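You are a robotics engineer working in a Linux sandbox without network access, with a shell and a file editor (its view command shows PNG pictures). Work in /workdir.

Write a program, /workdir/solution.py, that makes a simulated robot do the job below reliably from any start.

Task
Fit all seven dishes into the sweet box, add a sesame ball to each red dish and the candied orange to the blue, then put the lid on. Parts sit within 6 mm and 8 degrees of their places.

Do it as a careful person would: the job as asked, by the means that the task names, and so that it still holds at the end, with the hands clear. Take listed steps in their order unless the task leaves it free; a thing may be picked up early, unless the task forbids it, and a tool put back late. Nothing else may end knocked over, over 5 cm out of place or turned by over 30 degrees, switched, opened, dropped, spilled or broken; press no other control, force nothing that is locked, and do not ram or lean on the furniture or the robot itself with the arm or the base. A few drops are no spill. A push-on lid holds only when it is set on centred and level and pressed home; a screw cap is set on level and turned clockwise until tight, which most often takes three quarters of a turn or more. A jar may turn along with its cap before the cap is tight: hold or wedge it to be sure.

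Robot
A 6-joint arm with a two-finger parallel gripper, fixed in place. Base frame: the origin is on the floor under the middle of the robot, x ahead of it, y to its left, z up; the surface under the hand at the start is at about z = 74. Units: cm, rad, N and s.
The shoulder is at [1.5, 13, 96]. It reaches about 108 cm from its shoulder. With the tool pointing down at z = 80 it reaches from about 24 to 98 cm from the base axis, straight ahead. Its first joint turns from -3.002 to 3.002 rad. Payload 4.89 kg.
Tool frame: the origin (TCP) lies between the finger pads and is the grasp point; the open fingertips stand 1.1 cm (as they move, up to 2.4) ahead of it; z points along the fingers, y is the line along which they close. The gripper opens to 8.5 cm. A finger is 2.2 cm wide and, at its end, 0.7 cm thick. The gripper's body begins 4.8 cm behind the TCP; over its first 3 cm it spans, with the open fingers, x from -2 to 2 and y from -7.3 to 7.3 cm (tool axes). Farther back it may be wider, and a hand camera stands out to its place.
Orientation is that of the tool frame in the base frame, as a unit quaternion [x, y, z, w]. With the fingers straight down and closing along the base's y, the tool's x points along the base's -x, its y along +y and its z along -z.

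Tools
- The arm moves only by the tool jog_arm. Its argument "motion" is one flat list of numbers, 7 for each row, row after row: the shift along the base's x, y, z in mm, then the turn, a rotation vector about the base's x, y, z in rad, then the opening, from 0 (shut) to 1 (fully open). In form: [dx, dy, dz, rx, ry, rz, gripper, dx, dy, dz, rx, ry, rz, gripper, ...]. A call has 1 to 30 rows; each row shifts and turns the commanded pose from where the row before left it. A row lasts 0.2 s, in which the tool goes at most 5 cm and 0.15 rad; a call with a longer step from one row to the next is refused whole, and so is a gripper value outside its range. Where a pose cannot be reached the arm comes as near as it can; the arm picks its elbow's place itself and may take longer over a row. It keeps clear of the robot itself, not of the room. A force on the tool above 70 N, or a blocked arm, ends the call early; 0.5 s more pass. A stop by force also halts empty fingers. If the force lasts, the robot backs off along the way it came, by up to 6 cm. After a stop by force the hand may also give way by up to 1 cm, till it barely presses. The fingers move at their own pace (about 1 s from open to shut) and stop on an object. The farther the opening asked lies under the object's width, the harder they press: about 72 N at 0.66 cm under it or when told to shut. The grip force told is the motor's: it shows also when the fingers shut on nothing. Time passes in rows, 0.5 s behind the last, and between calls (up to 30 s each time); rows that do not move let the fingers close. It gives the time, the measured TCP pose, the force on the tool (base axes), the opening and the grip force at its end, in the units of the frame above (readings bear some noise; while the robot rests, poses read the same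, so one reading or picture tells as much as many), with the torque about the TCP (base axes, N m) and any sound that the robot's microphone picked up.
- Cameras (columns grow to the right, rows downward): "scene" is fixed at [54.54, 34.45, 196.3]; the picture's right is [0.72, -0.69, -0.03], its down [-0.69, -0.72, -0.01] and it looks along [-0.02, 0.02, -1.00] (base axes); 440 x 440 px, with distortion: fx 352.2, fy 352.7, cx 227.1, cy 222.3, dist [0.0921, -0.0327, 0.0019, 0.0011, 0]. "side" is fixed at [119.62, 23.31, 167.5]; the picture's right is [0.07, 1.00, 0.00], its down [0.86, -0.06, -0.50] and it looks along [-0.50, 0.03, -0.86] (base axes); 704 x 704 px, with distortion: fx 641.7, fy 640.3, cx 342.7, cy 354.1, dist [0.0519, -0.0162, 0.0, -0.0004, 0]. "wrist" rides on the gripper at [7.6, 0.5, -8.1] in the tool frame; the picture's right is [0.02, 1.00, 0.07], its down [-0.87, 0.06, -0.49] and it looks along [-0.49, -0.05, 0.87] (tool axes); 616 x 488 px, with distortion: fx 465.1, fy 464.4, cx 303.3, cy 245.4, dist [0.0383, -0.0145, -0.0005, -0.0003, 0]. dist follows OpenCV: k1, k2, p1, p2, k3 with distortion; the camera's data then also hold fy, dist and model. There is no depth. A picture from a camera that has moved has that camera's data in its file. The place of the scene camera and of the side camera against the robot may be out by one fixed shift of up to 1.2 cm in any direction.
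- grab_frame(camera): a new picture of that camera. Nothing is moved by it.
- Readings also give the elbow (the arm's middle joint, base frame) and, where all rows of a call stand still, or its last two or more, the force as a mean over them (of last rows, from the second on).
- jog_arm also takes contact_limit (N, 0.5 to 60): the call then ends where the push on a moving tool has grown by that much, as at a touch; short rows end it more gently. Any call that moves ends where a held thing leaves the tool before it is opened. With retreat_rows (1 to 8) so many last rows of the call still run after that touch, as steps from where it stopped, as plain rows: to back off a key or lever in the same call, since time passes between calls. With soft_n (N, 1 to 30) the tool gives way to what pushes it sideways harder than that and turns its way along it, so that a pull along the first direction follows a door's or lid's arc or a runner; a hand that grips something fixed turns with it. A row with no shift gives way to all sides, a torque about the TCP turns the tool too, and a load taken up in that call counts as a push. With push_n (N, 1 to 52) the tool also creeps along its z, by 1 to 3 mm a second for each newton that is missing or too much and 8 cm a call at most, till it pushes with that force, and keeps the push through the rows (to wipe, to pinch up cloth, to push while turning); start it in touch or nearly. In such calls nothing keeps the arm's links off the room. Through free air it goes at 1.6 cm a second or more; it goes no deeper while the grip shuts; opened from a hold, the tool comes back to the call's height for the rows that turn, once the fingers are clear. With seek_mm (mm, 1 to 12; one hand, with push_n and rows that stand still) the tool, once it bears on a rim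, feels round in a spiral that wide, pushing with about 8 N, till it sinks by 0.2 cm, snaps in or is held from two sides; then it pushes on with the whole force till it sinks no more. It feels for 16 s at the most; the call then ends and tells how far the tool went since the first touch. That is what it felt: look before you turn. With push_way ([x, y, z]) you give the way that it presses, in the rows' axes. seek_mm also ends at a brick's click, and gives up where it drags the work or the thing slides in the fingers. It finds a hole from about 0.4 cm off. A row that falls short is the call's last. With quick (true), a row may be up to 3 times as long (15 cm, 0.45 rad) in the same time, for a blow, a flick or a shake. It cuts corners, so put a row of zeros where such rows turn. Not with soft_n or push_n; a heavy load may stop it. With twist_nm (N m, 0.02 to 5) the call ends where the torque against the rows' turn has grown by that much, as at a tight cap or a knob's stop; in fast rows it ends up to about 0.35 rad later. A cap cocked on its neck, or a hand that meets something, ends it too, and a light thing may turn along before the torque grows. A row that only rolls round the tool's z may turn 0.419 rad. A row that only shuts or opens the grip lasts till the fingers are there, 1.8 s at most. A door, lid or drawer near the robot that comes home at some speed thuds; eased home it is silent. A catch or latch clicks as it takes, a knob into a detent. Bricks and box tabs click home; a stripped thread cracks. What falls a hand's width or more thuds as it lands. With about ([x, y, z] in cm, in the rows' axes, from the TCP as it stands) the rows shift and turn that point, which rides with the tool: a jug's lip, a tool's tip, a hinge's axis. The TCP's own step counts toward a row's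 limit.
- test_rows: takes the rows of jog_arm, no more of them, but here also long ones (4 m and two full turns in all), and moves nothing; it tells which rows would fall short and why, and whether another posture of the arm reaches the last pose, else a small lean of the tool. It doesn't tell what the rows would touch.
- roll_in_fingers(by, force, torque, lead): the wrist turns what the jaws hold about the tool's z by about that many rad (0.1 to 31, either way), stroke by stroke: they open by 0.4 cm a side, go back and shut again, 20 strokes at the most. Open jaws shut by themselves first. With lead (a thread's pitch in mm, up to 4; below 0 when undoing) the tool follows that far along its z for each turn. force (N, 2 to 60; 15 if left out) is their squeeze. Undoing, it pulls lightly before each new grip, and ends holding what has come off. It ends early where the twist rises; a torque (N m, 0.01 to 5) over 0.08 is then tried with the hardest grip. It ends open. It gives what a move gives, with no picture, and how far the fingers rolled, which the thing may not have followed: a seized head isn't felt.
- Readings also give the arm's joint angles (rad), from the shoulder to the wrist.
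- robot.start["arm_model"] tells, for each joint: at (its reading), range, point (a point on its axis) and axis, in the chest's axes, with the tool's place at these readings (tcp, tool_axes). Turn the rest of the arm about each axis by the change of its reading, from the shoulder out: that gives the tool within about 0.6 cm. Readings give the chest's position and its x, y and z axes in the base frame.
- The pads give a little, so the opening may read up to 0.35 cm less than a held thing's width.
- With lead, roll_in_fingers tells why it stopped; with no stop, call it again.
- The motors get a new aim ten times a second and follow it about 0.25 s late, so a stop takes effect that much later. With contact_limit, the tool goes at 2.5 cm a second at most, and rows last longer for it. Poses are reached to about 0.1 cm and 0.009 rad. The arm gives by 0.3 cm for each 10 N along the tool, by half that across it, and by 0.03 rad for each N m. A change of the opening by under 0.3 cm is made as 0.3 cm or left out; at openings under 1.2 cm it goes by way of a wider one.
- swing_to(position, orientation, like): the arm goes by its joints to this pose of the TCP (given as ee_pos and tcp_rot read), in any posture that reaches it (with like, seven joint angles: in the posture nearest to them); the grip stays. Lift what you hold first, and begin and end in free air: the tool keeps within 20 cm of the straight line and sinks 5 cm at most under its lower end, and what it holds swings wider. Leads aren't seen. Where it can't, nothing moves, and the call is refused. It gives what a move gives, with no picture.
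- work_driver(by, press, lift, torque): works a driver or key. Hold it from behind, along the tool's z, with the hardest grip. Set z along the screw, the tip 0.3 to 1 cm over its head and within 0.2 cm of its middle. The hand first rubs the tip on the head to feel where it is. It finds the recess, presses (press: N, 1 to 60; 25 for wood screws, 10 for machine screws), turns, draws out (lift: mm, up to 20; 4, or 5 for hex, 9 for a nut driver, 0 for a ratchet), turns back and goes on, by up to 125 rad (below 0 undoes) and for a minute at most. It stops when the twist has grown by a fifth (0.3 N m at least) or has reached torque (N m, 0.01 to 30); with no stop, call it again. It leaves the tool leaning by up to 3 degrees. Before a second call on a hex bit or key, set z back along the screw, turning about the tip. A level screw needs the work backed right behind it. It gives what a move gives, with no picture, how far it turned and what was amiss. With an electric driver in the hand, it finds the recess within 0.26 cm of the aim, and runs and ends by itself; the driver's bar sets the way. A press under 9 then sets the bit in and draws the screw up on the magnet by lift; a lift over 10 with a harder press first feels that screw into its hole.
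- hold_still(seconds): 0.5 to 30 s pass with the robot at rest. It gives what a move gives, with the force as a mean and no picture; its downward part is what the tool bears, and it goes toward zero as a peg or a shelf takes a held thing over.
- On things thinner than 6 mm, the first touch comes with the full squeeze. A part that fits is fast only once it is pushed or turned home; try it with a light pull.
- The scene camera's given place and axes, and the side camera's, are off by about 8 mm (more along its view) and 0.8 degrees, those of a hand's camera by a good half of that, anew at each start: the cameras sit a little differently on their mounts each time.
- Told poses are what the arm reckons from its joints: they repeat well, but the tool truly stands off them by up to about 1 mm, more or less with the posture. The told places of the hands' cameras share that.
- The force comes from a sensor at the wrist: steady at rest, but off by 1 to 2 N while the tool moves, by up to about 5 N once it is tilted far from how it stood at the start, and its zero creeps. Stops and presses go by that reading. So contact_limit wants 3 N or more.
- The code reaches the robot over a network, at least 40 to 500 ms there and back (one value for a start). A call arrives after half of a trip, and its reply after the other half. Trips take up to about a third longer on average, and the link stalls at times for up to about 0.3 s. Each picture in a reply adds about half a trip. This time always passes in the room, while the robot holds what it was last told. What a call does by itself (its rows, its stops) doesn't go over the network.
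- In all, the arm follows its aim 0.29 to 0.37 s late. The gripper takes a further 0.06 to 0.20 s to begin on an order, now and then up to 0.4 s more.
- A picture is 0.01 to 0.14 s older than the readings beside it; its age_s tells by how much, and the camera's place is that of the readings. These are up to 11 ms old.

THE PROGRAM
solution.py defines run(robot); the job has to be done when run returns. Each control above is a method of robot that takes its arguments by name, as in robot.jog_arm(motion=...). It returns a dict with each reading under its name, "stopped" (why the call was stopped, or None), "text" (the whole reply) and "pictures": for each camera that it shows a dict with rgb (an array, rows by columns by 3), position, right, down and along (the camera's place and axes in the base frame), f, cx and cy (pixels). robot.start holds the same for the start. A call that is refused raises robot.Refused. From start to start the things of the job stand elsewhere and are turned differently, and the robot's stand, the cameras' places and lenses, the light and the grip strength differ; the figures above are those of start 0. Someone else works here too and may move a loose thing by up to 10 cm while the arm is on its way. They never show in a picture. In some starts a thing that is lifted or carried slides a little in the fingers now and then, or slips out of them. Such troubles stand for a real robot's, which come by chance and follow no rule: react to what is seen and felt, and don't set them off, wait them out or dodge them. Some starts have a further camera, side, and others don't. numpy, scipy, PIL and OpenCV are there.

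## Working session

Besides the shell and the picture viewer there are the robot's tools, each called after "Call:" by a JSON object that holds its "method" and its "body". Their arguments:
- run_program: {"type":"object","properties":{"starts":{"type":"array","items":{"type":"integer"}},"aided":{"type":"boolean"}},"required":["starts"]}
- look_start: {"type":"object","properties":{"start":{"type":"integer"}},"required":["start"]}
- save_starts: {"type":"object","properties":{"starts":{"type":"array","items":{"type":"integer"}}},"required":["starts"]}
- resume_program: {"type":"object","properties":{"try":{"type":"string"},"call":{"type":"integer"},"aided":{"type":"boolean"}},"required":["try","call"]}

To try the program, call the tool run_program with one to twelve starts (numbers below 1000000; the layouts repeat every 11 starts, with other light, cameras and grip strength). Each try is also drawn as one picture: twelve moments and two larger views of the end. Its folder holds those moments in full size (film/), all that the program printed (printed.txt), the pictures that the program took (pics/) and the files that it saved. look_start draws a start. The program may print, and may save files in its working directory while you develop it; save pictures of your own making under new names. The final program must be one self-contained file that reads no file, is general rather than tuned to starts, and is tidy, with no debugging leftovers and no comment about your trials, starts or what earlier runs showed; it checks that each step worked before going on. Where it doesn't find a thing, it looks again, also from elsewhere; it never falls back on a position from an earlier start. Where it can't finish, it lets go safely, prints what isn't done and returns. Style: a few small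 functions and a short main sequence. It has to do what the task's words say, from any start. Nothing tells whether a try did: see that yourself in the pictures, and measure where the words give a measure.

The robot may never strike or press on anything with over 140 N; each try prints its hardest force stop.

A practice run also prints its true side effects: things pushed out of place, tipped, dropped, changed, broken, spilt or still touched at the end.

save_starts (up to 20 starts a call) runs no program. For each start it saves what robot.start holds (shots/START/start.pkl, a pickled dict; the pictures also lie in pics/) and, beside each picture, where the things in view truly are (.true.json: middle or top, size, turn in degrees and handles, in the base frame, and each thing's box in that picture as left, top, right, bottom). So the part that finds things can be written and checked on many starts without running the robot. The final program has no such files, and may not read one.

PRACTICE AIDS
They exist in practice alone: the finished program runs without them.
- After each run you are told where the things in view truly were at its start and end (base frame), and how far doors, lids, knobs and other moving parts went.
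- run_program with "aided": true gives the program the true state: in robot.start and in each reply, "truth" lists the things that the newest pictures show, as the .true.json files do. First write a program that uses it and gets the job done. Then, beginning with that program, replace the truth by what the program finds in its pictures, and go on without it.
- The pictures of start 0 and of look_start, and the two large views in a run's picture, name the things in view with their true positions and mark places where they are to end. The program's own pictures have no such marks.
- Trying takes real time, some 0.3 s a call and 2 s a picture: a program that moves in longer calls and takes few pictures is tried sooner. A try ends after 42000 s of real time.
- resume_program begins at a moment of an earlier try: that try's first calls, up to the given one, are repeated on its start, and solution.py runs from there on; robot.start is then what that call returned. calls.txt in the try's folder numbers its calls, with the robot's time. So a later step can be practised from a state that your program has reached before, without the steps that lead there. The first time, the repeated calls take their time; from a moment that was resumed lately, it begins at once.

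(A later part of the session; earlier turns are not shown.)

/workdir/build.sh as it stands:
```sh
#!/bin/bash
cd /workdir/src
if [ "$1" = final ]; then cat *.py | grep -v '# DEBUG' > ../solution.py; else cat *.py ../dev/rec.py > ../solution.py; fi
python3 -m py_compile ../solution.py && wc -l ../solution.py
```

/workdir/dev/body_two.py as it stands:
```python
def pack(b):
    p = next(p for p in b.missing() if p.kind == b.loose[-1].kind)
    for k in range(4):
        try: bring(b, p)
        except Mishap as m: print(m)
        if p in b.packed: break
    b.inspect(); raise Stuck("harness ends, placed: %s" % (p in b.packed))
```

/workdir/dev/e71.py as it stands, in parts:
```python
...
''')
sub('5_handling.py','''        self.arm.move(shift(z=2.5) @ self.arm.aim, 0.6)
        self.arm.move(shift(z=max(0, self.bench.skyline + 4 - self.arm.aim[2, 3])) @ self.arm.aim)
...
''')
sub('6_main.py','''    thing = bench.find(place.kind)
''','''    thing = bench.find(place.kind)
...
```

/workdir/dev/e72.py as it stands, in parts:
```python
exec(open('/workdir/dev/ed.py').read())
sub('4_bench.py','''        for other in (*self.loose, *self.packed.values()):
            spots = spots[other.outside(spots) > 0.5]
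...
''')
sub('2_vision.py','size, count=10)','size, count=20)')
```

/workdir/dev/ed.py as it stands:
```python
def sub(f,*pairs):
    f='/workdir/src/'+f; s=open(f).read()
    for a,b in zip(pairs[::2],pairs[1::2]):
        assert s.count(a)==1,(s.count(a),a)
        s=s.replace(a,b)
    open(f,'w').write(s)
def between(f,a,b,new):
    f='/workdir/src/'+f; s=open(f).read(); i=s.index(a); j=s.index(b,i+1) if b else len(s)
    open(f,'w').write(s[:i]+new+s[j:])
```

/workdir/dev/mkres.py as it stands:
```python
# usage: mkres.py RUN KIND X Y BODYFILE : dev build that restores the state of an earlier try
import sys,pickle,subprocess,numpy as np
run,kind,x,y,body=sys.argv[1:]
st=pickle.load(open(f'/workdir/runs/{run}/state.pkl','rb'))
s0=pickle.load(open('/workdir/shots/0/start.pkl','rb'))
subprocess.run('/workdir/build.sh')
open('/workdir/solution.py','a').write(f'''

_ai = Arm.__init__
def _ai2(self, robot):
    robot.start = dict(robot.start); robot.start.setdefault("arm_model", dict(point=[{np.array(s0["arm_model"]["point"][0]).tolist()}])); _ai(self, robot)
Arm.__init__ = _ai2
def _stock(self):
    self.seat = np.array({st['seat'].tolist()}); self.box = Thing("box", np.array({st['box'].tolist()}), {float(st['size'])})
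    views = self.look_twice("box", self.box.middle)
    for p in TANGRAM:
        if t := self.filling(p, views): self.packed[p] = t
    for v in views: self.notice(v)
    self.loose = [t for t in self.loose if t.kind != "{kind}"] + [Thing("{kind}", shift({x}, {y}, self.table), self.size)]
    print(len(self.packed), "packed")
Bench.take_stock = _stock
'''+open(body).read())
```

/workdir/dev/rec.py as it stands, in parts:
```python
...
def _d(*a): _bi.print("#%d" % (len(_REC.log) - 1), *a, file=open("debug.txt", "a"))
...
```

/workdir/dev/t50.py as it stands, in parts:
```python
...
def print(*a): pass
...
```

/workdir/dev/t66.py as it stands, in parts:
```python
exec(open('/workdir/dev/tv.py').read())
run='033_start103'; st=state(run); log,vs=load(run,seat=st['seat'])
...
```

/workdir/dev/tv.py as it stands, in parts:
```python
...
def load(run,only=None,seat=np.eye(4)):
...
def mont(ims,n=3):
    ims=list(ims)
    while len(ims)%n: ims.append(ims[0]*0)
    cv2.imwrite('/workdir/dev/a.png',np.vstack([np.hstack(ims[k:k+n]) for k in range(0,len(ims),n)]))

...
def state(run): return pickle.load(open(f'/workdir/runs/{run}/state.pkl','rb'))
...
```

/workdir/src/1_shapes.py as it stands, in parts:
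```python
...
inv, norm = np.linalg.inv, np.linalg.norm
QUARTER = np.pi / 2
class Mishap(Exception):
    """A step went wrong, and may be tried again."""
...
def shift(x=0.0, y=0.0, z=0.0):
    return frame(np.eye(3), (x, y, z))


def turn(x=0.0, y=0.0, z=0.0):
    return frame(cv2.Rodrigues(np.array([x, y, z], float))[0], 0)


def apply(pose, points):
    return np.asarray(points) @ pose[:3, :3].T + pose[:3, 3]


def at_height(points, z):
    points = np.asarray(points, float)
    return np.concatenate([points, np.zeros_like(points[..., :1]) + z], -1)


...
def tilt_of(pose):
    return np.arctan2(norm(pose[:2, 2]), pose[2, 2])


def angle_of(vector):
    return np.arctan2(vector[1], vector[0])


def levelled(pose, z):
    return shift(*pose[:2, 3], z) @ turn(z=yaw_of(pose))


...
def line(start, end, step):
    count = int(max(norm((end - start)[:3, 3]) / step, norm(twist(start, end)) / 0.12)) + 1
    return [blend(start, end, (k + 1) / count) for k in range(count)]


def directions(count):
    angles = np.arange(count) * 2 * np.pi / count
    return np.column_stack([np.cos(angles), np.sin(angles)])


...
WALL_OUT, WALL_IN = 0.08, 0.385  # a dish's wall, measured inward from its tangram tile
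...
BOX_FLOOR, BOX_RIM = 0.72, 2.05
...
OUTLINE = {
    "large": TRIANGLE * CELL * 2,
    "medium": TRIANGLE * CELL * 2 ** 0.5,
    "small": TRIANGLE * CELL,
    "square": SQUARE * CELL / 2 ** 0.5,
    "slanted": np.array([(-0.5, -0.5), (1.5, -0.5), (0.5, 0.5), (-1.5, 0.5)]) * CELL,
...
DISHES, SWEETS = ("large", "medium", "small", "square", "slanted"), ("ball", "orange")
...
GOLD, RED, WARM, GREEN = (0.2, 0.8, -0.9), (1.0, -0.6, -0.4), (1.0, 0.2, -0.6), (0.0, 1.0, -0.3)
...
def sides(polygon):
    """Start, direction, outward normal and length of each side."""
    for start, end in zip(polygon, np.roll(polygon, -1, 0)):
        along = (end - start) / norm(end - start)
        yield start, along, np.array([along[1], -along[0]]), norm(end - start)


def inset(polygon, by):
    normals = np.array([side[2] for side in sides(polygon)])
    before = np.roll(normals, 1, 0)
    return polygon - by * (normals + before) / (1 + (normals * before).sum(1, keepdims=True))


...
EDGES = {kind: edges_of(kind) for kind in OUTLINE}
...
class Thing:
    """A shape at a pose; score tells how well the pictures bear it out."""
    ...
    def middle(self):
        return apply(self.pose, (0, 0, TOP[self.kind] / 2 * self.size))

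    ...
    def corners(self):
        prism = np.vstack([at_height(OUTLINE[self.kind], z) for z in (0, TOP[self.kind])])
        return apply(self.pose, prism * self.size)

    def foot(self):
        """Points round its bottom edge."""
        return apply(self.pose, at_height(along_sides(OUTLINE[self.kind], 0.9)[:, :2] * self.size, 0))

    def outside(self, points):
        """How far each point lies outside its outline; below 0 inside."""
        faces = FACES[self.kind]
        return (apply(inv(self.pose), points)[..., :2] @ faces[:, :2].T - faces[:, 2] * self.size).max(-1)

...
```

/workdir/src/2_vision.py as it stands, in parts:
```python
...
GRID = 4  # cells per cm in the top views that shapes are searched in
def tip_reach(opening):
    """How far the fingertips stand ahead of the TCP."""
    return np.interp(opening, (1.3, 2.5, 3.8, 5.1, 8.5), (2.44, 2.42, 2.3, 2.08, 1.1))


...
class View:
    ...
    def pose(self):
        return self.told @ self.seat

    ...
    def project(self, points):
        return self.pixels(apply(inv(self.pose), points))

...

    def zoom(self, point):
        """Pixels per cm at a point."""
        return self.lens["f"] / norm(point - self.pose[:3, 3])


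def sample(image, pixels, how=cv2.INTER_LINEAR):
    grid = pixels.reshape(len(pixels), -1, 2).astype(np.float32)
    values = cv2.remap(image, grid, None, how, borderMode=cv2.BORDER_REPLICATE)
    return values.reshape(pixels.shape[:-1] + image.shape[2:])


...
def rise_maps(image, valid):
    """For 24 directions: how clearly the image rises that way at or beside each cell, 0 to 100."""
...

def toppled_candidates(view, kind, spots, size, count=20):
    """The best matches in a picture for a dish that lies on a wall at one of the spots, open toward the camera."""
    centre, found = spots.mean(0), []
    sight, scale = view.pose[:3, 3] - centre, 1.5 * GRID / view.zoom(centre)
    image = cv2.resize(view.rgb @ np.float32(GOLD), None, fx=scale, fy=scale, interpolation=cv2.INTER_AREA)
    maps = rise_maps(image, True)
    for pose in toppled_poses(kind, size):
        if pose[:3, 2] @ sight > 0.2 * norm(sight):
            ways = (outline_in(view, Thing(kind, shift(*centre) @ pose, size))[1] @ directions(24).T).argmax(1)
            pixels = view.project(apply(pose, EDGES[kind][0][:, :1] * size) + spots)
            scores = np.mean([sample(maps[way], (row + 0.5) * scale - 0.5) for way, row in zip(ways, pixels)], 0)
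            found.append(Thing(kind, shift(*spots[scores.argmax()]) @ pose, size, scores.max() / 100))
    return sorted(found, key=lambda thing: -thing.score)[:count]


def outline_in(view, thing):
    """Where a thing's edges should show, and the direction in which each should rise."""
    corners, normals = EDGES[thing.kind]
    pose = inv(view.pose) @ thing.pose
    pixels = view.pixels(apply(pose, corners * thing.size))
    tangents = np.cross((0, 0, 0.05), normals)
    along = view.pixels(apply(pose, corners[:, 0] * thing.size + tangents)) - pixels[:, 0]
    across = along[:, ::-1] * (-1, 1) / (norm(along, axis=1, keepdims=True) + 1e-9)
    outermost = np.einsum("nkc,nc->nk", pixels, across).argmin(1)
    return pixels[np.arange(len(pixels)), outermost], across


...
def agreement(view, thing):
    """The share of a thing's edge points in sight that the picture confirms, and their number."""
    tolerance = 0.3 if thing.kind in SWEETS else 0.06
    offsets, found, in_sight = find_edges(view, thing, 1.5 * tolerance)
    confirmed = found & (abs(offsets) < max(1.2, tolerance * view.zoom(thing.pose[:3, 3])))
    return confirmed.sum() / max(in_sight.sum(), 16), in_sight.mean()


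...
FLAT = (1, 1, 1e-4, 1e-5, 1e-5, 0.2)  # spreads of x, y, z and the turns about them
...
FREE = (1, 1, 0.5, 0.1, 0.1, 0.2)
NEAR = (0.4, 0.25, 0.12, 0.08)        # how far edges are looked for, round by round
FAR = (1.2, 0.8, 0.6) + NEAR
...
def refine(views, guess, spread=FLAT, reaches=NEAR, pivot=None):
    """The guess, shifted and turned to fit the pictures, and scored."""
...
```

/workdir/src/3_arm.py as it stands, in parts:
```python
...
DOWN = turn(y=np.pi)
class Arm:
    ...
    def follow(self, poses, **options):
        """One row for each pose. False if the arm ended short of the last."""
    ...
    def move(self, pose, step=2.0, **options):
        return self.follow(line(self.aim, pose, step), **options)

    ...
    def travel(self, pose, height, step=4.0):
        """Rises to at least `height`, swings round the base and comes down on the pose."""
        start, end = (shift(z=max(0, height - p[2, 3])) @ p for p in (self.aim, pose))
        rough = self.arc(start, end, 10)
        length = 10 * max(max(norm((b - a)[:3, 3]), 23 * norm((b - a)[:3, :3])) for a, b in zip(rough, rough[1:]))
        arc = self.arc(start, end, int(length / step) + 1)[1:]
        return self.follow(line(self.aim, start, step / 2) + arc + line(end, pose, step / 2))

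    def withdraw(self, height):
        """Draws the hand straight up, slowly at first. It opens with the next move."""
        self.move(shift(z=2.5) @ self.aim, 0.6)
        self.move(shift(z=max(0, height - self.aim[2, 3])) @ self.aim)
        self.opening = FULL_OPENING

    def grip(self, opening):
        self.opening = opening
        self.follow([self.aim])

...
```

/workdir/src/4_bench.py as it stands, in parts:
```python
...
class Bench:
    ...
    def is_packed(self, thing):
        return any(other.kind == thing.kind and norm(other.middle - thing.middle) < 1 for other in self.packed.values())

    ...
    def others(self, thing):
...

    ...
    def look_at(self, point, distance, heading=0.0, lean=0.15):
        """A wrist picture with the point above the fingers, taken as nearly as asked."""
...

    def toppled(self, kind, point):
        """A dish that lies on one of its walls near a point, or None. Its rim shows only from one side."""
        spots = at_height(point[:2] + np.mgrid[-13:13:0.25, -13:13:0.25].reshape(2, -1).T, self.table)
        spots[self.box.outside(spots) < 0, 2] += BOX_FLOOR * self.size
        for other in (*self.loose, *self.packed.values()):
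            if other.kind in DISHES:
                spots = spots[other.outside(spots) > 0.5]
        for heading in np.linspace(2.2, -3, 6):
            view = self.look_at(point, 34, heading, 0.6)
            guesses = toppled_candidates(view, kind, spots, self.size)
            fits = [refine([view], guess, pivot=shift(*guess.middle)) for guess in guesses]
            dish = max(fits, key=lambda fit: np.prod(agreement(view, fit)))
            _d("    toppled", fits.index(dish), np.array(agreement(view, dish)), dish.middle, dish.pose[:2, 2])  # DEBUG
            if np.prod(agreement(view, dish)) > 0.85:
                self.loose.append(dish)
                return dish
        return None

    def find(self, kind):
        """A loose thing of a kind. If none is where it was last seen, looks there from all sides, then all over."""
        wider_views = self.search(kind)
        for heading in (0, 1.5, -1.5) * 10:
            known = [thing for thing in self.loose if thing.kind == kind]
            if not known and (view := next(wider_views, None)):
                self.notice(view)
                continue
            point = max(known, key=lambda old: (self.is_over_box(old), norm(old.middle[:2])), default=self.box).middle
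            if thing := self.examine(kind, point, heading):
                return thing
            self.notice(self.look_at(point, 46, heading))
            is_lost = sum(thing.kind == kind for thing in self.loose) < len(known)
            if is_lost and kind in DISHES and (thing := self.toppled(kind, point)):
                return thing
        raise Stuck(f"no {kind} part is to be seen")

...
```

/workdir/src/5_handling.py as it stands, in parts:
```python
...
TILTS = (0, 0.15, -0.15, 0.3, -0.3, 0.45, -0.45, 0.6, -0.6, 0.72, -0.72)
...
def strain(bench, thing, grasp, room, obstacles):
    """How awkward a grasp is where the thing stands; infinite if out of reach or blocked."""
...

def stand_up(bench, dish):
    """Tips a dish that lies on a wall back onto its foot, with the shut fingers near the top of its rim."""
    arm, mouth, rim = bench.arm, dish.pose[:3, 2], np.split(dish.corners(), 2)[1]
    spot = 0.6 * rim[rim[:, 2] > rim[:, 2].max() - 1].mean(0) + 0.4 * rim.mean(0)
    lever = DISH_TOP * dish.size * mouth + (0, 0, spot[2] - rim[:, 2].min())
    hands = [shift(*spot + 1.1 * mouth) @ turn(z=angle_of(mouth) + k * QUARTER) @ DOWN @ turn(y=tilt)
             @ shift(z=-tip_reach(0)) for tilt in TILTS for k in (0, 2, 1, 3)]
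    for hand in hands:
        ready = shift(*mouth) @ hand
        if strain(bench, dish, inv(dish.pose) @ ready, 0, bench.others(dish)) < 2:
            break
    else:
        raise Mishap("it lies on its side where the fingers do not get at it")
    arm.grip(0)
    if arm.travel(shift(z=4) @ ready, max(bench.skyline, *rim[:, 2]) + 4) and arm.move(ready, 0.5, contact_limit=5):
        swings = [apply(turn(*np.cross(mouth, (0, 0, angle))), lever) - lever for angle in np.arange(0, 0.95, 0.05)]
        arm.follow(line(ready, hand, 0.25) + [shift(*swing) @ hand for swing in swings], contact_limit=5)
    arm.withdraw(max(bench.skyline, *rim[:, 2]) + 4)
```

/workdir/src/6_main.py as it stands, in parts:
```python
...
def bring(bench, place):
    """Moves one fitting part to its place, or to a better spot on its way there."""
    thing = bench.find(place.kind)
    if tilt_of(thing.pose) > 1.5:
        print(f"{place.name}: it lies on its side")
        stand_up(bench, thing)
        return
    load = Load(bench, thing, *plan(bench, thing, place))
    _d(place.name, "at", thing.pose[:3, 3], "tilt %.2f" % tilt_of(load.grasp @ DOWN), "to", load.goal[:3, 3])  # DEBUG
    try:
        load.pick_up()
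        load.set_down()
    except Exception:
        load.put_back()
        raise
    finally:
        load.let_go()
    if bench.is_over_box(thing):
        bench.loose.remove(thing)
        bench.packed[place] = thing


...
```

```bash
cd /workdir && head -40 runs/034_start100/debug.txt | cut -c1-170; echo; head -24 runs/034_start107/debug.txt | cut -c1-170; echo;  head -24 runs/034_start103/debug.txt | cut -c1-170; grep -h toppled runs/034_*/debug.txt | awk '{print $4}' | tr -d '[' | sort -n | tr '\n' ' '; python3 - <<'E'
import pickle
for run in ('034_start100','034_start103'):
    log=pickle.load(open(f'/workdir/runs/{run}/log.pkl','rb')); n=0
    for i,(nm,kw,r) in enumerate(log):
        if 'out of reach' in r['text']:
            print(run,i,len(kw['motion'])//7,[round(x,2) for x in kw['motion'][:7]],r['text'][:900]); n+=1
            if n>2: break
E
```

```text
#71 table 74.89 size 1.004 10
#80     hover 0.82 [-0.087  0.009 -0.001]
#84     grip 0.36 34.9 0.31
#104     toppled 19 [0.483 1.   ] [84.578 21.145 76.741] [-0.242 -0.97 ]
#107     toppled 3 [0.603 1.   ] [83.424 22.456 76.741] [-0.419 -0.908]
#110     toppled 1 [0.517 1.   ] [84.074 21.84  76.741] [-0.426 -0.905]
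#113     toppled 9 [0.534 1.   ] [79.435 31.498 76.741] [-0.21   0.978]
#116     toppled 4 [0.552 1.   ] [82.582 22.277 76.741] [0.512 0.859]
#119     toppled 3 [0.586 1.   ] [77.468 31.64  76.741] [0.589 0.808]
#130 small try 0 tilt 0.00 [23.543 32.79   1.491] top 3.0
#139     hover 1.00 [-0.036  0.031 -0.004]
#143     grip 0.36 35.1 0.31
#149    ['out of reach, approached as far as the arm can: row 6 (row 6: the arm '] [48.93, 6.58, 80.96] 2.0
#151    ['out of reach, approached as far as the arm can: row 1 (row 1: the arm '] [48.94, 6.59, 81.04] 2.0
#153    ['out of reach, approached as far as the arm can: row 1 (row 1: the arm '] [48.94, 6.59, 81.04] 2.0
#155    ['out of reach, approached as far as the arm can: row 1 (row 1: the arm '] [48.91, 6.64, 81.09] 8.52
#159    ['out of reach, approached as far as the arm can: row 1 (row 1: the arm '] [48.91, 6.64, 81.09] 8.52
#162 slanted try 0 tilt 0.00 [54.827  7.557  1.491] top 3.0
#163    ['out of reach, approached as far as the arm can: row 1 (row 1: the arm '] [48.91, 6.64, 81.09] 8.52
#167    ['out of reach, approached as far as the arm can: row 1 (row 1: the arm '] [48.91, 6.64, 81.09] 8.52
#171    ['out of reach, approached as far as the arm can: row 1 (row 1: the arm '] [48.91, 6.64, 81.09] 8.52
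#175    ['out of reach, approached as far as the arm can: row 1 (row 1: the arm '] [48.91, 6.64, 81.09] 8.52
#178     toppled 8 [0.923 0.342] [70.467  7.73  78.105] [-0.986 -0.168]
#179    ['out of reach, approached as far as the arm can: row 1 (row 1: the arm '] [48.91, 6.64, 81.09] 8.52
#182     toppled 0 [0.852 0.355] [70.549  7.262 78.105] [-0.985 -0.174]
#183    ['out of reach, approached as far as the arm can: row 1 (row 1: the arm '] [48.91, 6.64, 81.09] 8.52
#186     toppled 0 [0.852 0.355] [70.55   7.259 78.105] [-0.985 -0.173]
#187    ['out of reach, approached as far as the arm can: row 1 (row 1: the arm '] [48.91, 6.64, 81.09] 8.52
#190     toppled 0 [0.852 0.355] [70.548  7.257 78.105] [-0.985 -0.174]
#191    ['out of reach, approached as far as the arm can: row 1 (row 1: the arm '] [48.91, 6.64, 81.09] 8.52
#194     toppled 0 [0.852 0.355] [70.549  7.26  78.105] [-0.985 -0.175]
#195    ['out of reach, approached as far as the arm can: row 1 (row 1: the arm '] [48.91, 6.64, 81.09] 8.52
#198     toppled 0 [0.852 0.355] [70.548  7.261 78.105] [-0.985 -0.174]
#200    ['out of reach, approached as far as the arm can: row 1 (row 1: the arm '] [48.91, 6.64, 81.09] 8.52
#204    ['out of reach, approached as far as the arm can: row 1 (row 1: the arm '] [48.91, 6.64, 81.09] 8.52
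#208    ['out of reach, approached as far as the arm can: row 1 (row 1: the arm '] [48.91, 6.64, 81.09] 8.52
#212    ['out of reach, approached as far as the arm can: row 1 (row 1: the arm '] [48.91, 6.64, 81.09] 8.52
#216    ['out of reach, approached as far as the arm can: row 1 (row 1: the arm '] [48.91, 6.64, 81.09] 8.52
#220    ['out of reach, approached as far as the arm can: row 1 (row 1: the arm '] [48.91, 6.64, 81.09] 8.52
#224    ['out of reach, approached as far as the arm can: row 1 (row 1: the arm '] [48.91, 6.64, 81.09] 8.52

#71 table 74.51 size 1.091 11
#80     hover 0.98 [-0.038 -0.037  0.003]
#84     grip 0.34 84.7 0.33
#105     toppled 4 [0.586 1.   ] [52.656 66.448 76.521] [0.834 0.552]
#108     toppled 5 [0.569 1.   ] [44.47  46.128 76.521] [ 0.443 -0.897]
#111     toppled 2 [0.517 1.   ] [41.599 56.517 76.521] [-0.96  -0.281]
#114     toppled 0 [0.672 1.   ] [41.762 55.489 76.521] [-0.958 -0.287]
#117     toppled 2 [0.552 1.   ] [41.626 54.72  76.521] [-0.967 -0.255]
#120     toppled 2 [0.5 1. ] [40.837 56.669 76.521] [0.979 0.203]
#133 small try 0 tilt 0.00 [37.474 35.459  1.62 ] top 3.2
#142     hover 1.00 [ 0.008 -0.054 -0.   ]
#146     grip 0.34 85.4 0.33
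#160 slanted try 0 tilt 0.00 [44.626 56.419  1.62 ] top 3.2
#170     hover 1.00 [ 0.026 -0.056 -0.001]
#174     grip 0.34 85.2 0.33
#178    touch [79.64, 17.46, 80.49] 0.34
#195     toppled 0 [0.566 1.   ] [83.686 17.502 78.004] [ 0.725 -0.689]
#198     toppled 0 [0.5 1. ] [81.155 19.734 78.004] [ 0.733 -0.68 ]
#201     toppled 8 [0.776 1.   ] [83.653 17.54  78.004] [-0.722  0.692]
#204     toppled 0 [1. 1.] [83.671 17.552 78.004] [-0.736  0.677]
#204 square try 0 tilt 1.57 [83.671 17.552  3.493] top 7.1
#216 square try 1 tilt 0.00 [87.069 14.025  1.62 ] top 3.2
#226     hover 0.98 [ 0.003  0.045 -0.002]
#230     grip 0.34 85.1 0.33

#71 table 73.29 size 1.121 11
#80     hover 0.98 [-0.003 -0.064  0.003]
#84     grip 0.4 84.6 0.34
#93    ['heard: thud'] [3.41, 57.22, 90.37] 8.48
#104     toppled 0 [0.966 1.   ] [-6.819 49.29  75.355] [-0.336  0.942]
#104 small try 0 tilt 1.57 [-6.819 49.29   2.064] top 5.1
#122     toppled 0 [0.845 1.   ] [-6.462 45.272 75.355] [-0.228  0.974]
#125     toppled 4 [0.724 1.   ] [-8.229 49.819 75.355] [ 0.65 -0.76]
#128     toppled 2 [0.5 1. ] [-6.688 49.139 75.355] [ 0.91  -0.414]
#129    ['out of reach, approached as far as the arm can: row 8 (row 8: the arm '] [-9.34, 42.71, 97.27] 8.52
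#132     toppled 0 [0.741 1.   ] [-5.808 50.466 75.355] [-0.087 -0.996]
#135     toppled 0 [0.759 1.   ] [-4.069 46.207 75.355] [-0.469  0.883]
#138     toppled 9 [0.5 1. ] [-0.962 45.384 75.355] [-0.962  0.274]
#148 small try 1 tilt 0.00 [29.283 31.604  1.664] top 3.3
#157     hover 1.00 [-0.076 -0.014  0.003]
#161     grip 0.4 84.3 0.34
#176 slanted try 0 tilt 0.00 [59.466 39.692  1.664] top 3.3
#185     hover 1.00 [-0.033 -0.022  0.021]
#189     grip 0.4 83.7 0.34
#192    touch [56.72, 54.64, 77.14] 0.4
#209     toppled 4 [0.5 1. ] [53.38  54.313 76.878] [ 0.252 -0.968]
#212     toppled 4 [0.658 1.   ] [54.139 50.937 76.878] [ 0.269 -0.963]
#215     toppled 0 [0.5 1. ] [53.076 54.303 76.878] [ 0.248 -0.969]
#218     toppled 4 [0.5 1. ] [54.983 47.788 76.878] [-0.253  0.968]
0.345 0.472 0.483 0.5 0.5 0.5 0.5 0.5 0.5 0.5 0.5 0.517 0.517 0.534 0.552 0.552 0.552 0.566 0.569 0.586 0.586 0.603 0.658 0.672 0.672 0.69 0.707 0.724 0.741 0.759 0.776 0.845 0.852 0.852 0.852 0.852 0.852 0.923 0.966 0.966 0.974 0.983 0.989 1. 1. 1. 034_start100 149 8 [-3.58, -1.11, 0.0, 0.0, 0.0, 0.0, 0.24] time: 331.6
ee_pos: [48.93, 6.58, 80.96]
tcp_rot: [0.9, 0.137, 0.408, -0.063]
ft_force: [2.2, 4.1, 0.3]
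ft_torque: [-0.34, 0.24, -0.35]
gripper_width: 2.0
gripper_force: 0.0
joint angles: [-0.506, 0.763, 0.0, 2.784, 4.215, 0.995, 2.539]
elbow: [32.01, -13.6, 126.67]
out of reach, approached as far as the arm can: row 6 (row 6: the arm would meet the robot's body; short by 0.4 cm and 0.0 rad)
joints allow a turn about the tool's z of: [0.524, -5.585]
chest position: [0.0, 0.01, 96.0]
chest axes: [[1.0, 0.0, 0.0], [0.0, 1.0, 0.0], [0.0, 0.0, 1.0]]
034_start100 151 5 [0.0, 0.0, 5.0, 0.0, 0.0, 0.0, 0.24] time: 334.1
ee_pos: [48.94, 6.59, 81.04]
tcp_rot: [0.9, 0.136, 0.408, -0.062]
ft_force: [1.9, 3.9, 0.5]
ft_torque: [-0.32, 0.23, -0.34]
gripper_width: 2.0
gripper_force: 0.0
joint angles: [-0.506, 0.757, 0.0, 2.784, 4.21, 0.995, 2.539]
elbow: [31.9, -13.5, 126.89]
out of reach, approached as far as the arm can: row 1 (row 1: the arm would meet the robot's body; short by 0.3 cm and 0.0 rad)
joints allow a turn about the tool's z of: [0.349, -5.585]
chest position: [0.0, 0.01, 96.0]
chest axes: [[1.0, 0.0, 0.0], [0.0, 1.0, 0.0], [0.0, 0.0, 1.0]]
034_start100 153 7 [0.0, 0.0, 19.36, 0.0, 0.0, 0.0, 0.24] time: 336.6
ee_pos: [48.94, 6.59, 81.04]
tcp_rot: [0.9, 0.136, 0.408, -0.062]
ft_force: [2.2, 4.1, 0.3]
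ft_torque: [-0.32, 0.26, -0.34]
gripper_width: 2.0
gripper_force: 0.0
joint angles: [-0.506, 0.757, 0.0, 2.784, 4.21, 0.995, 2.539]
elbow: [31.9, -13.5, 126.89]
out of reach, approached as far as the arm can: row 1 (row 1: the arm would meet the robot's body; short by 1.9 cm and 0.0 rad)
joints allow a turn about the tool's z of: [0.349, -5.585]
chest position: [0.0, 0.01, 96.0]
chest axes: [[1.0, 0.0, 0.0], [0.0, 1.0, 0.0], [0.0, 0.0, 1.0]]
034_start103 129 11 [0.0, 0.0, 0.0, 0.0, 0.0, 0.0, 1.0] time: 243.9
ee_pos: [-9.34, 42.71, 97.27]
tcp_rot: [-0.51, 0.845, 0.089, 0.133]
ft_force: [0.7, -0.6, -0.4]
ft_torque: [0.1, 0.1, 0.05]
gripper_width: 8.52
gripper_force: 0.1
joint angles: [1.71, -0.115, 0.0, 2.241, 2.398, 1.745, 0.6]
elbow: [5.99, -4.89, 138.2]
out of reach, approached as far as the arm can: row 8 (row 8: the arm would meet the robot's body; short by 0.3 cm and 0.035 rad)
joints allow a turn about the tool's z of: [2.443, -3.665]
chest position: [0.01, 0.0, 95.99]
chest axes: [[1.0, 0.0, 0.0], [0.0, 1.0, 0.0], [0.0, 0.0, 1.0]]
```

```bash
cd /workdir && cat > dev/t67.py <<'E'
exec(open('/workdir/dev/tv.py').read())
C=[('034_start100',[83.2,21.5,76.7],range(104,120)),('034_start107',[41.6,56,76.4],range(105,121)),('034_start103',[-5.7,47.1,75.9],range(122,139))]
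ims=[]
for run,P,rg in C:
    st=state(run); log,vs=load(run,rg,seat=st['seat']); P=np.array(P)
    print([x for x in vs[0].truth if 'small' in x['name']])
    for v in vs:
        c=v.project(P); r=9*v.zoom(P); N=260; k=N/2/r
        M=np.array([[k,0,N/2-k*c[0]],[0,k,N/2-k*c[1]]]); im=cv2.warpAffine(v.rgb[:,:,::-1].astype(np.uint8),M,(N,N),flags=cv2.INTER_CUBIC)
        cv2.putText(im,run[-4:]+' %d'%v.n,(3,14),0,.5,(255,255,255),1); ims.append(im)
mont(ims,6)
E
python3 dev/t67.py
```

```text
[{'name': 'small dish', 'centre': [83.2, 21.5, 76.7], 'size': [7.0, 4.1, 3.0], 'yaw': 154.0, 'tilt': 77, 'foot_top_z': [72.5, 80.8]}, {'name': 'small dish', 'centre': [23.4, 32.6, 76.4], 'size': [7.0, 4.1, 3.0], 'yaw': 132.0, 'tilt': 0, 'foot_top_z': [74.9, 77.9]}]
[{'name': 'small dish', 'centre': [40.7, 55.7, 76.5], 'size': [7.6, 4.5, 3.2], 'yaw': 105.0, 'tilt': 77, 'foot_top_z': [71.9, 81.0]}, {'name': 'small dish', 'centre': [37.4, 35.7, 76.2], 'size': [7.6, 4.5, 3.2], 'yaw': 5.0, 'tilt': 0, 'foot_top_z': [74.5, 77.8]}]
[{'name': 'small dish', 'centre': [29.0, 31.6, 75.0], 'size': [7.8, 4.6, 3.3], 'yaw': 83.0, 'tilt': 0, 'foot_top_z': [73.3, 76.6]}, {'name': 'small dish', 'centre': [-5.7, 47.1, 75.9], 'size': [7.8, 4.6, 3.3], 'yaw': -160.0, 'tilt': 43, 'foot_top_z': [73.1, 78.7]}]
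```

View /workdir/dev/a.png

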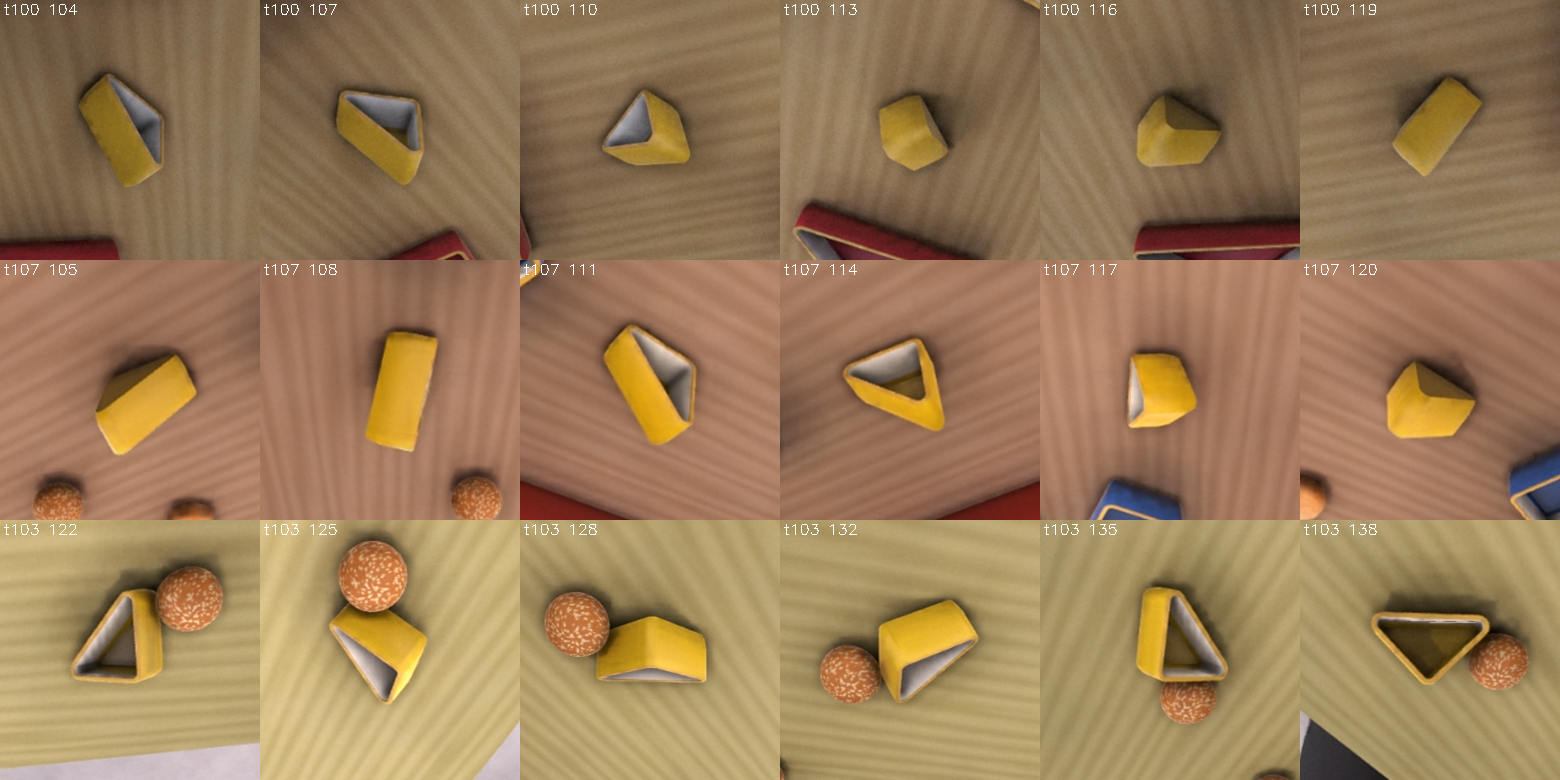

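```bash
cd /workdir && cat > dev/t68.py <<'E'
exec(open('/workdir/dev/tv.py').read())
LEANS=eval(sys.argv[1])
def toppled_poses(kind,size):
    for (start, along, _, length), lean, yaw in product(sides(inset(OUTLINE[kind], WALL_OUT)), LEANS, np.arange(0, 2 * np.pi, 0.13)):
        hinge = at_height(start + along * length / 2, 0) * size
        yield turn(z=yaw) @ turn(x=lean) @ turn(z=-angle_of(along)) @ shift(*-hinge)
def facing(view,pose):
    s=view.pose[:3,3]-pose[:3,3]; return pose[:3,2]@s/norm(s)
C=[('034_start100',[82,22],range(104,120),'small'),('034_start107',[42,57],range(105,121),'small'),('034_start103',[-6.8,49.3],range(122,139),'small'),
('033_start103',[45.8,66.7],range(19,35),'small'),('032_start101',[53,58.4],range(19,32),'small'),('031_start4400',[11.4,74.3],range(19,29),'small'),
('028_start101',[53,58.4],(11,14,23,29,35,38),'small'),('027_start4400',[11.4,74.3],(10,16,22,28,34,37),'small'),('034_start107',[83,17],range(195,205),'square'),
('030_start107',[68.8,19.7],(11,17,23,29,35,38),'small'),('032_start101',[53,58.4],range(19,32),'medium'),('033_start103',[45.8,66.7],range(19,35),'slanted')]
for run,pt,rg,kind in C:
    st=state(run); log,vs=load(run,rg,seat=st['seat']); box=Thing('box',st['box'],st['size']); t0=time.time()
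    spots=at_height(np.array(pt)+np.mgrid[-13:13:0.3,-13:13:0.3].reshape(2,-1).T,box.pose[2,3]); spots[box.outside(spots)<0,2]+=BOX_FLOOR*box.size
    out=[]
    for v in vs:
        for i,g in enumerate(toppled_candidates(v,kind,spots,box.size,10)):
            F=[w for w in sorted(vs,key=lambda w:-facing(w,g.pose))[:2] if facing(w,g.pose)>.2]
            if not F: continue
            for nm,rc in (('N',NEAR),('F',FAR)):
                d=refine(F,g,FREE if len(F)>1 else FLAT,rc,shift(*g.middle))
                out.append((min(np.prod(agreement(w,d)) for w in F),v.n,i,nm,len(F),d))
    good=[o for o in out if o[0]>.85]; best=max(out,key=lambda o:o[0])
    print(run,kind,'%.0fs'%(time.time()-t0),'best %.2f'%best[0],best[1:5],best[5].middle.round(1),'tilt %.0f'%np.degrees(tilt_of(best[5].pose)),'good N/F',sum(o[3]=='N' for o in good),sum(o[3]=='F' for o in good),'other best %.2f'%max([o[0] for o in out if norm(o[5].middle-best[5].middle)>1]+[0]))
E
python3 dev/t68.py '[QUARTER]' > dev/o1.txt & python3 dev/t68.py '[QUARTER,1.3,1.0,0.7]' > dev/o2.txt; wait; cat dev/o1.txt; echo; cat dev/o2.txt
```

```text
034_start100 small 6s best 1.00 (104, 0, 'N', 2) [83.3 21.7 76.7] tilt 77 good N/F 12 12 other best 0.59
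034_start107 small 6s best 1.00 (111, 0, 'N', 2) [40.9 55.6 76.6] tilt 78 good N/F 13 13 other best 0.59
034_start103 small 7s best 1.00 (138, 0, 'F', 2) [-5.8 47.2 75.7] tilt 44 good N/F 0 2 other best 0.47
033_start103 small 6s best 0.95 (19, 0, 'N', 2) [46.1 70.1 75.6] tilt 90 good N/F 4 4 other best 0.53
032_start101 small 5s best 0.66 (22, 1, 'F', 2) [57.3 55.3 78.2] tilt 117 good N/F 0 0 other best 0.52
031_start4400 small 5s best 1.00 (28, 0, 'N', 1) [ 6.4 73.7 76. ] tilt 90 good N/F 5 5 other best 0.48
028_start101 small 7s best 0.97 (11, 6, 'N', 2) [56.2 64.4 76.4] tilt 90 good N/F 4 4 other best 0.64
027_start4400 small 7s best 1.00 (16, 0, 'N', 2) [ 6.5 73.7 76. ] tilt 91 good N/F 10 10 other best 0.78
034_start107 square 7s best 1.00 (201, 0, 'N', 2) [83.7 17.5 78.1] tilt 91 good N/F 14 14 other best 0.47
030_start107 small 6s best 0.55 (17, 0, 'F', 1) [65.7 33.5 77.3] tilt 90 good N/F 0 0 other best 0.48
032_start101 medium 8s best 0.71 (25, 5, 'F', 2) [58.9 53.3 81. ] tilt 85 good N/F 0 0 other best 0.55
033_start103 slanted 12s best 0.41 (34, 8, 'F', 2) [37.  62.  78.7] tilt 83 good N/F 0 0 other best 0.33

034_start100 small 35s best 1.00 (104, 0, 'N', 2) [83.3 21.6 76.7] tilt 77 good N/F 14 15 other best 0.71
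034_start107 small 33s best 1.00 (111, 0, 'N', 2) [40.9 55.6 76.6] tilt 78 good N/F 14 15 other best 0.55
034_start103 small 33s best 1.00 (122, 0, 'N', 2) [-5.9 47.2 75.7] tilt 42 good N/F 30 34 other best 0.47
033_start103 small 32s best 0.95 (19, 0, 'N', 2) [46.1 70.1 75.6] tilt 90 good N/F 4 4 other best 0.71
032_start101 small 26s best 0.71 (28, 6, 'F', 2) [54.3 52.6 76.6] tilt 2 good N/F 0 0 other best 0.71
031_start4400 small 20s best 1.00 (28, 0, 'N', 1) [ 6.4 73.7 76. ] tilt 90 good N/F 4 4 other best 0.47
028_start101 small 29s best 0.97 (14, 1, 'N', 2) [56.3 64.4 76.5] tilt 90 good N/F 2 2 other best 0.71
027_start4400 small 28s best 1.00 (16, 0, 'N', 2) [ 6.5 73.7 76. ] tilt 91 good N/F 10 10 other best 0.79
034_start107 square 38s best 1.00 (201, 0, 'N', 2) [83.7 17.5 78.1] tilt 91 good N/F 12 12 other best 0.47
030_start107 small 29s best 0.71 (38, 6, 'F', 2) [81.3 16.9 76.1] tilt 2 good N/F 0 0 other best 0.55
032_start101 medium 44s best 0.55 (28, 4, 'F', 2) [54.7 50.3 80. ] tilt 74 good N/F 0 0 other best 0.53
033_start103 slanted 74s best 0.60 (34, 6, 'F', 2) [47.  56.3 76. ] tilt 121 good N/F 0 0 other best 0.54
```

```bash
cd /workdir && cat > dev/e73.py <<'E'
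exec(open('/workdir/dev/ed.py').read())
sub('2_vision.py','''    def zoom(self, point):
''','''    def faces(self, pose):
        """How squarely the camera looks into a dish at this pose: 1 at best, 0 edge-on."""
        sight = (self.pose - pose)[:3, 3]
        return pose[:3, 2] @ sight / norm(sight)

    def zoom(self, point):
''')
between('2_vision.py','def toppled_candidates(','def outline_in(','''def toppled_candidates(view, kind, spots, size, count=20):
    """The best matches in a picture for a dish that lies on a wall at one of the spots, open toward the camera."""
    centre, scale = shift(*spots.mean(0)), 1.5 * GRID / view.zoom(spots.mean(0))
    image = cv2.resize(view.rgb @ np.float32(GOLD), None, fx=scale, fy=scale, interpolation=cv2.INTER_AREA)
    maps, found = rise_maps(image, True), []
    for pose in toppled_poses(kind, size):
        if view.faces(centre @ pose) > 0.2:
            ways = (outline_in(view, Thing(kind, centre @ pose, size))[1] @ directions(24).T).argmax(1)
            pixels = view.project(apply(pose, EDGES[kind][0][:, :1] * size) + spots)
            scores = np.mean([sample(maps[way], (row + 0.5) * scale - 0.5) for way, row in zip(ways, pixels)], 0)
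            found.append(Thing(kind, shift(*spots[scores.argmax()]) @ pose, size, scores.max() / 100))
    return sorted(found, key=lambda thing: -thing.score)[:count]


''')
between('4_bench.py','    def toppled(','    def find(','''    def toppled(self, kind, point):
        """A dish that has tipped over near a point, or None. Its rim shows only from one side."""
        spots = at_height(point[:2] + np.mgrid[-13:13:0.25, -13:13:0.25].reshape(2, -1).T, self.table)
        spots[self.box.outside(spots) < 0, 2] += BOX_FLOOR * self.size
        for other in (*self.loose, *self.packed.values()):
            if other.kind in DISHES:
                spots = spots[other.outside(spots) > 0.5]
        views = [self.look_at(point, 34, heading, 0.6) for heading in np.linspace(2.2, -3, 6)]
        for guess in chain.from_iterable(toppled_candidates(view, kind, spots, self.size) for view in views):
            best, second = sorted(views, key=lambda view: -view.faces(guess.pose))[:2]
            witnesses, spread = ([best, second], FREE) if second.faces(guess.pose) > 0.2 else ([best], FLAT)
            dish = refine(witnesses, guess, spread, FAR, shift(*guess.middle))
            if all(np.prod(agreement(view, dish)) > 0.85 for view in witnesses) and not self.is_packed(dish):
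                _d("    toppled", len(witnesses), "%.2f %.2f" % (dish.score, tilt_of(dish.pose)), dish.middle, dish.pose[:2, 2])  # DEBUG
                self.loose.append(dish)
                return dish
        return None

''')
between('5_handling.py','def stand_up(',None,'''def stand_up(bench, dish):
    """Tips a dish that lies on a wall back onto its foot, with the shut fingers near the top of its rim."""
    arm, (foot, rim) = bench.arm, np.split(dish.corners(), 2)
    spot = 0.6 * rim[rim[:, 2] > rim[:, 2].max() - 1].mean(0) + 0.4 * rim.mean(0)
    lever, height = spot - foot[foot[:, 2].argmin()], max(bench.skyline, *rim[:, 2]) + 4
    front = shift(*spot) @ turn(z=angle_of(dish.pose[:, 2])) @ shift(x=2.1)
    for tilt, quarters in product(TILTS, (0, 2, 1, 3)):
        ready = front @ turn(z=quarters * QUARTER) @ DOWN @ turn(y=tilt) @ shift(z=-tip_reach(0))
        if strain(bench, dish, inv(dish.pose) @ ready, 0, bench.others(dish)) < 2:
            break
    else:
        raise Mishap("the fingers do not get at it")
    touch = shift(*-front[:3, 0]) @ ready
    arc = [shift(*apply(turn(*-angle * front[:3, 1]), lever) - lever) @ touch for angle in np.linspace(0, 0.9, 19)]
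    arm.grip(0)
    if arm.travel(shift(z=4) @ ready, height) and arm.move(ready, 0.5, contact_limit=3):
        arm.follow(line(ready, touch, 0.25) + arc, contact_limit=3)
    arm.withdraw(height)
    dish.pose = levelled(dish.pose @ shift(z=-2), bench.table)


''')
sub('6_main.py','tilt_of(thing.pose) > 1.5','tilt_of(thing.pose) > 1.1')
sub('4_bench.py','sum(thing.kind == kind for thing in self.loose) < len(known)','sum(old.kind == kind for old in self.loose) < len(known)')
E
python3 dev/e73.py; python3 dev/mkres.py 021_start103 small 45.8 66.7 dev/body_two.py; for r in 100 107 103; do python3 - <<E
import pickle
log=pickle.load(open('/workdir/runs/034_start$r/log.pkl','rb'))
print($r,[(i,r['ee_pos'][2],r['gripper_width']) for i,(n,k,r) in enumerate(log) if n=='jog_arm' and 84<i<114])
E
done; sed -n 88,94p runs/034_start100/calls.txt
```

```text
1261 ../solution.py
100 [(85, 85.28, 0.36), (86, 85.35, 0.36), (87, 82.05, 0.36), (88, 80.44, 0.36), (89, 80.45, 2.0), (90, 80.46, 2.0), (91, 82.94, 2.0), (92, 94.61, 2.0), (93, 91.07, 8.48), (96, 91.04, 8.48), (99, 112.0, 8.52), (102, 98.97, 8.48), (105, 98.9, 8.48), (108, 98.96, 8.52), (111, 98.91, 8.48)]
107 [(85, 85.09, 0.34), (86, 85.12, 0.34), (87, 81.6, 0.34), (88, 79.97, 0.34), (89, 79.97, 2.01), (90, 79.96, 2.01), (91, 82.48, 2.01), (92, 94.85, 2.01), (93, 90.5, 8.47), (94, 90.08, 8.47), (97, 90.06, 8.47), (100, 111.75, 8.47), (103, 97.93, 8.47), (106, 97.8, 8.47), (109, 97.81, 8.47), (112, 97.8, 8.47)]
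103 [(85, 83.15, 0.4), (86, 83.16, 0.4), (87, 79.54, 0.4), (88, 77.92, 0.4), (89, 77.91, 2.0), (90, 77.92, 2.0), (91, 80.38, 2.0), (92, 93.95, 2.0), (93, 90.37, 8.48), (96, 90.15, 8.48), (99, 111.66, 8.48), (102, 97.75, 8.48), (105, 97.76, 0.0), (106, 83.49, 0.0), (107, 79.58, 0.0), (108, 80.82, 0.0), (109, 83.25, 0.0), (110, 86.02, 0.0), (111, 90.69, 8.52)]
88 182.4 s jog_arm
89 184.0 s jog_arm
90 186.5 s jog_arm
91 188.5 s jog_arm
92 190.6 s jog_arm
93 196.2 s jog_arm
94 197.5 s hold_still
```

Call:
{"method": "resume_program", "body": {"try": "021_start103", "call": 218}}

```text
start 103: the program ran to its end; ended at 514 s after 75 calls; force stops 0; side effects: none; picture: runs/035_start103/film.png
truly, at the start (base frame, cm): large dish middle [72.3, 29.4, 75.0], turned 71.0 degrees; large dish middle [70.2, 59.6, 75.0], turned -151.0 degrees; medium dish middle [42.5, 77.3, 75.0], turned -76.0 degrees; small dish middle [29.0, 31.6, 75.0], turned 83.0 degrees; small dish middle [51.9, 74.4, 75.0], turned -102.0 degrees; square dish middle [54.0, 29.4, 75.0], turned 155.0 degrees; slanted dish middle [58.8, 48.3, 75.0], turned -158.0 degrees; sesame ball middle [12.6, 53.6, 75.2], turned 1.0 degrees; sesame ball middle [-0.8, 47.8, 75.2], turned 48.0 degrees; candied orange middle [-12.5, 84.9, 74.3], turned 10.0 degrees; box lid middle [9.2, 82.9, 77.2], turned 107.0 degrees; sweet box middle [33.4, 55.3, 74.5], turned -18.0 degrees
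truly, at the end (base frame, cm): large dish middle [35.0, 60.3, 75.8], turned 162.0 degrees; large dish middle [28.2, 56.9, 75.8], turned -107.0 degrees; medium dish middle [42.3, 77.4, 75.0], turned -78.0 degrees; small dish middle [29.0, 31.6, 75.0], turned 83.0 degrees; small dish middle [36.0, 54.4, 75.8], turned 73.0 degrees; square dish middle [54.0, 29.4, 75.0], turned 155.0 degrees; slanted dish middle [58.8, 48.3, 75.0], turned -158.0 degrees; sesame ball middle [12.6, 53.6, 75.2], turned 1.0 degrees; sesame ball middle [-0.8, 47.8, 75.2], turned 48.0 degrees; candied orange middle [-12.5, 84.9, 74.3], turned 10.0 degrees; box lid middle [9.2, 82.9, 77.2], turned 107.0 degrees; sweet box middle [33.4, 55.3, 74.5], turned -18.0 degrees
#7 2 packed
#34 inner small dish: it lies on its side
#75 Stopped, as harness ends, placed: True. Not done: blue dish, slanted dish, outer small dish, medium dish, first sesame ball, second sesame ball, candied orange, lid.
```

```bash
cd /workdir && python3 dev/mkres.py 021_start101 small 53 58.4 dev/body_two.py
```

```text
1261 ../solution.py
```

Call:
{"method": "resume_program", "body": {"try": "021_start101", "call": 189}}

```text
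start 101: the program ran to its end; ended at 513 s after 74 calls; force stops 0; side effects: none; picture: runs/036_start101/film.png
truly, at the start (base frame, cm): large dish middle [84.3, 43.3, 75.9], turned 53.0 degrees; large dish middle [90.4, 11.2, 75.9], turned -146.0 degrees; medium dish middle [71.2, 21.5, 75.9], turned 105.0 degrees; small dish middle [25.9, 75.5, 75.9], turned -44.0 degrees; small dish middle [25.1, 49.9, 75.9], turned -26.0 degrees; square dish middle [43.3, 31.0, 75.9], turned -51.0 degrees; slanted dish middle [60.4, 20.1, 75.9], turned -18.0 degrees; sesame ball middle [66.6, 2.6, 76.1], turned -90.0 degrees; sesame ball middle [32.7, 60.6, 76.1], turned 106.0 degrees; candied orange middle [11.4, 62.6, 75.2], turned 133.0 degrees; box lid middle [52.5, 82.6, 78.0], turned 123.0 degrees
truly, at the end (base frame, cm): large dish middle [62.2, 51.8, 76.7], turned 172.0 degrees; large dish middle [56.3, 47.3, 76.7], turned -98.0 degrees; medium dish middle [71.2, 21.5, 75.9], turned 105.0 degrees; small dish middle [63.9, 46.4, 76.7], turned 82.0 degrees; small dish middle [25.1, 49.9, 75.9], turned -26.0 degrees; square dish middle [43.3, 31.0, 75.9], turned -51.0 degrees; slanted dish middle [60.4, 20.1, 75.9], turned -18.0 degrees; sesame ball middle [66.6, 2.6, 76.1], turned -90.0 degrees; sesame ball middle [32.7, 60.6, 76.1], turned 106.0 degrees; candied orange middle [11.4, 62.6, 75.2], turned 133.0 degrees; box lid middle [52.5, 82.7, 78.0], turned 122.0 degrees; sweet box middle [61.4, 46.7, 75.4], turned -8.0 degrees
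#7 2 packed
#34 inner small dish: it lies on its side
#74 Stopped, as harness ends, placed: True. Not done: blue dish, slanted dish, outer small dish, medium dish, first sesame ball, second sesame ball, candied orange, lid.
```

```bash
cd /workdir && python3 dev/mkres.py 034_start100 small 81 23 dev/body_two.py
```

```text
1261 ../solution.py
```

Call:
{"method": "resume_program", "body": {"try": "034_start100", "call": 92}}

```text
start 100: the program ran to its end; ended at 342 s after 74 calls; force stops 0; side effects: none; picture: runs/037_start100/film.png
truly, at the start (base frame, cm): large dish middle [79.5, 36.1, 76.4], turned 163.0 degrees; large dish middle [93.6, 9.3, 76.4], turned -152.0 degrees; medium dish middle [38.2, 13.7, 76.4], turned -45.0 degrees; small dish middle [60.9, 15.8, 76.4], turned 157.0 degrees; small dish middle [23.4, 32.6, 76.4], turned 132.0 degrees; square dish middle [68.8, 7.0, 76.4], turned -80.0 degrees; slanted dish middle [57.2, -2.5, 76.4], turned -63.0 degrees; sesame ball middle [17.0, 72.4, 76.6], turned -77.0 degrees; sesame ball middle [36.6, 42.9, 76.6], turned 48.0 degrees; candied orange middle [26.1, 63.2, 75.8], turned -166.0 degrees; box lid middle [47.5, 69.2, 78.4], turned -111.0 degrees; sweet box middle [50.9, 33.3, 75.9], turned -55.0 degrees
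truly, at the end (base frame, cm): large dish middle [79.5, 36.1, 76.4], turned 163.0 degrees; large dish middle [93.6, 9.3, 76.4], turned -152.0 degrees; medium dish middle [38.2, 13.7, 76.4], turned -45.0 degrees; small dish middle [52.4, 31.4, 77.1], turned 35.0 degrees; small dish middle [23.4, 32.6, 76.4], turned 132.0 degrees; square dish middle [68.8, 7.0, 76.4], turned -80.0 degrees; slanted dish middle [57.2, -2.5, 76.4], turned -63.0 degrees; sesame ball middle [17.0, 72.4, 76.6], turned -77.0 degrees; sesame ball middle [36.6, 42.9, 76.6], turned 48.0 degrees; candied orange middle [26.1, 63.2, 75.8], turned -166.0 degrees; box lid middle [47.5, 69.2, 78.4], turned -111.0 degrees; sweet box middle [50.9, 33.3, 75.9], turned -55.0 degrees
#7 0 packed
#34 inner small dish: it lies on its side
#74 Stopped, as harness ends, placed: True. Not done: first red dish, second red dish, blue dish, slanted dish, outer small dish, medium dish, first sesame ball, second sesame ball, candied orange, lid.
```

```bash
cd /workdir && python3 dev/mkres.py 034_start103 small -6 48 dev/body_two.py
```

```text
1261 ../solution.py
```

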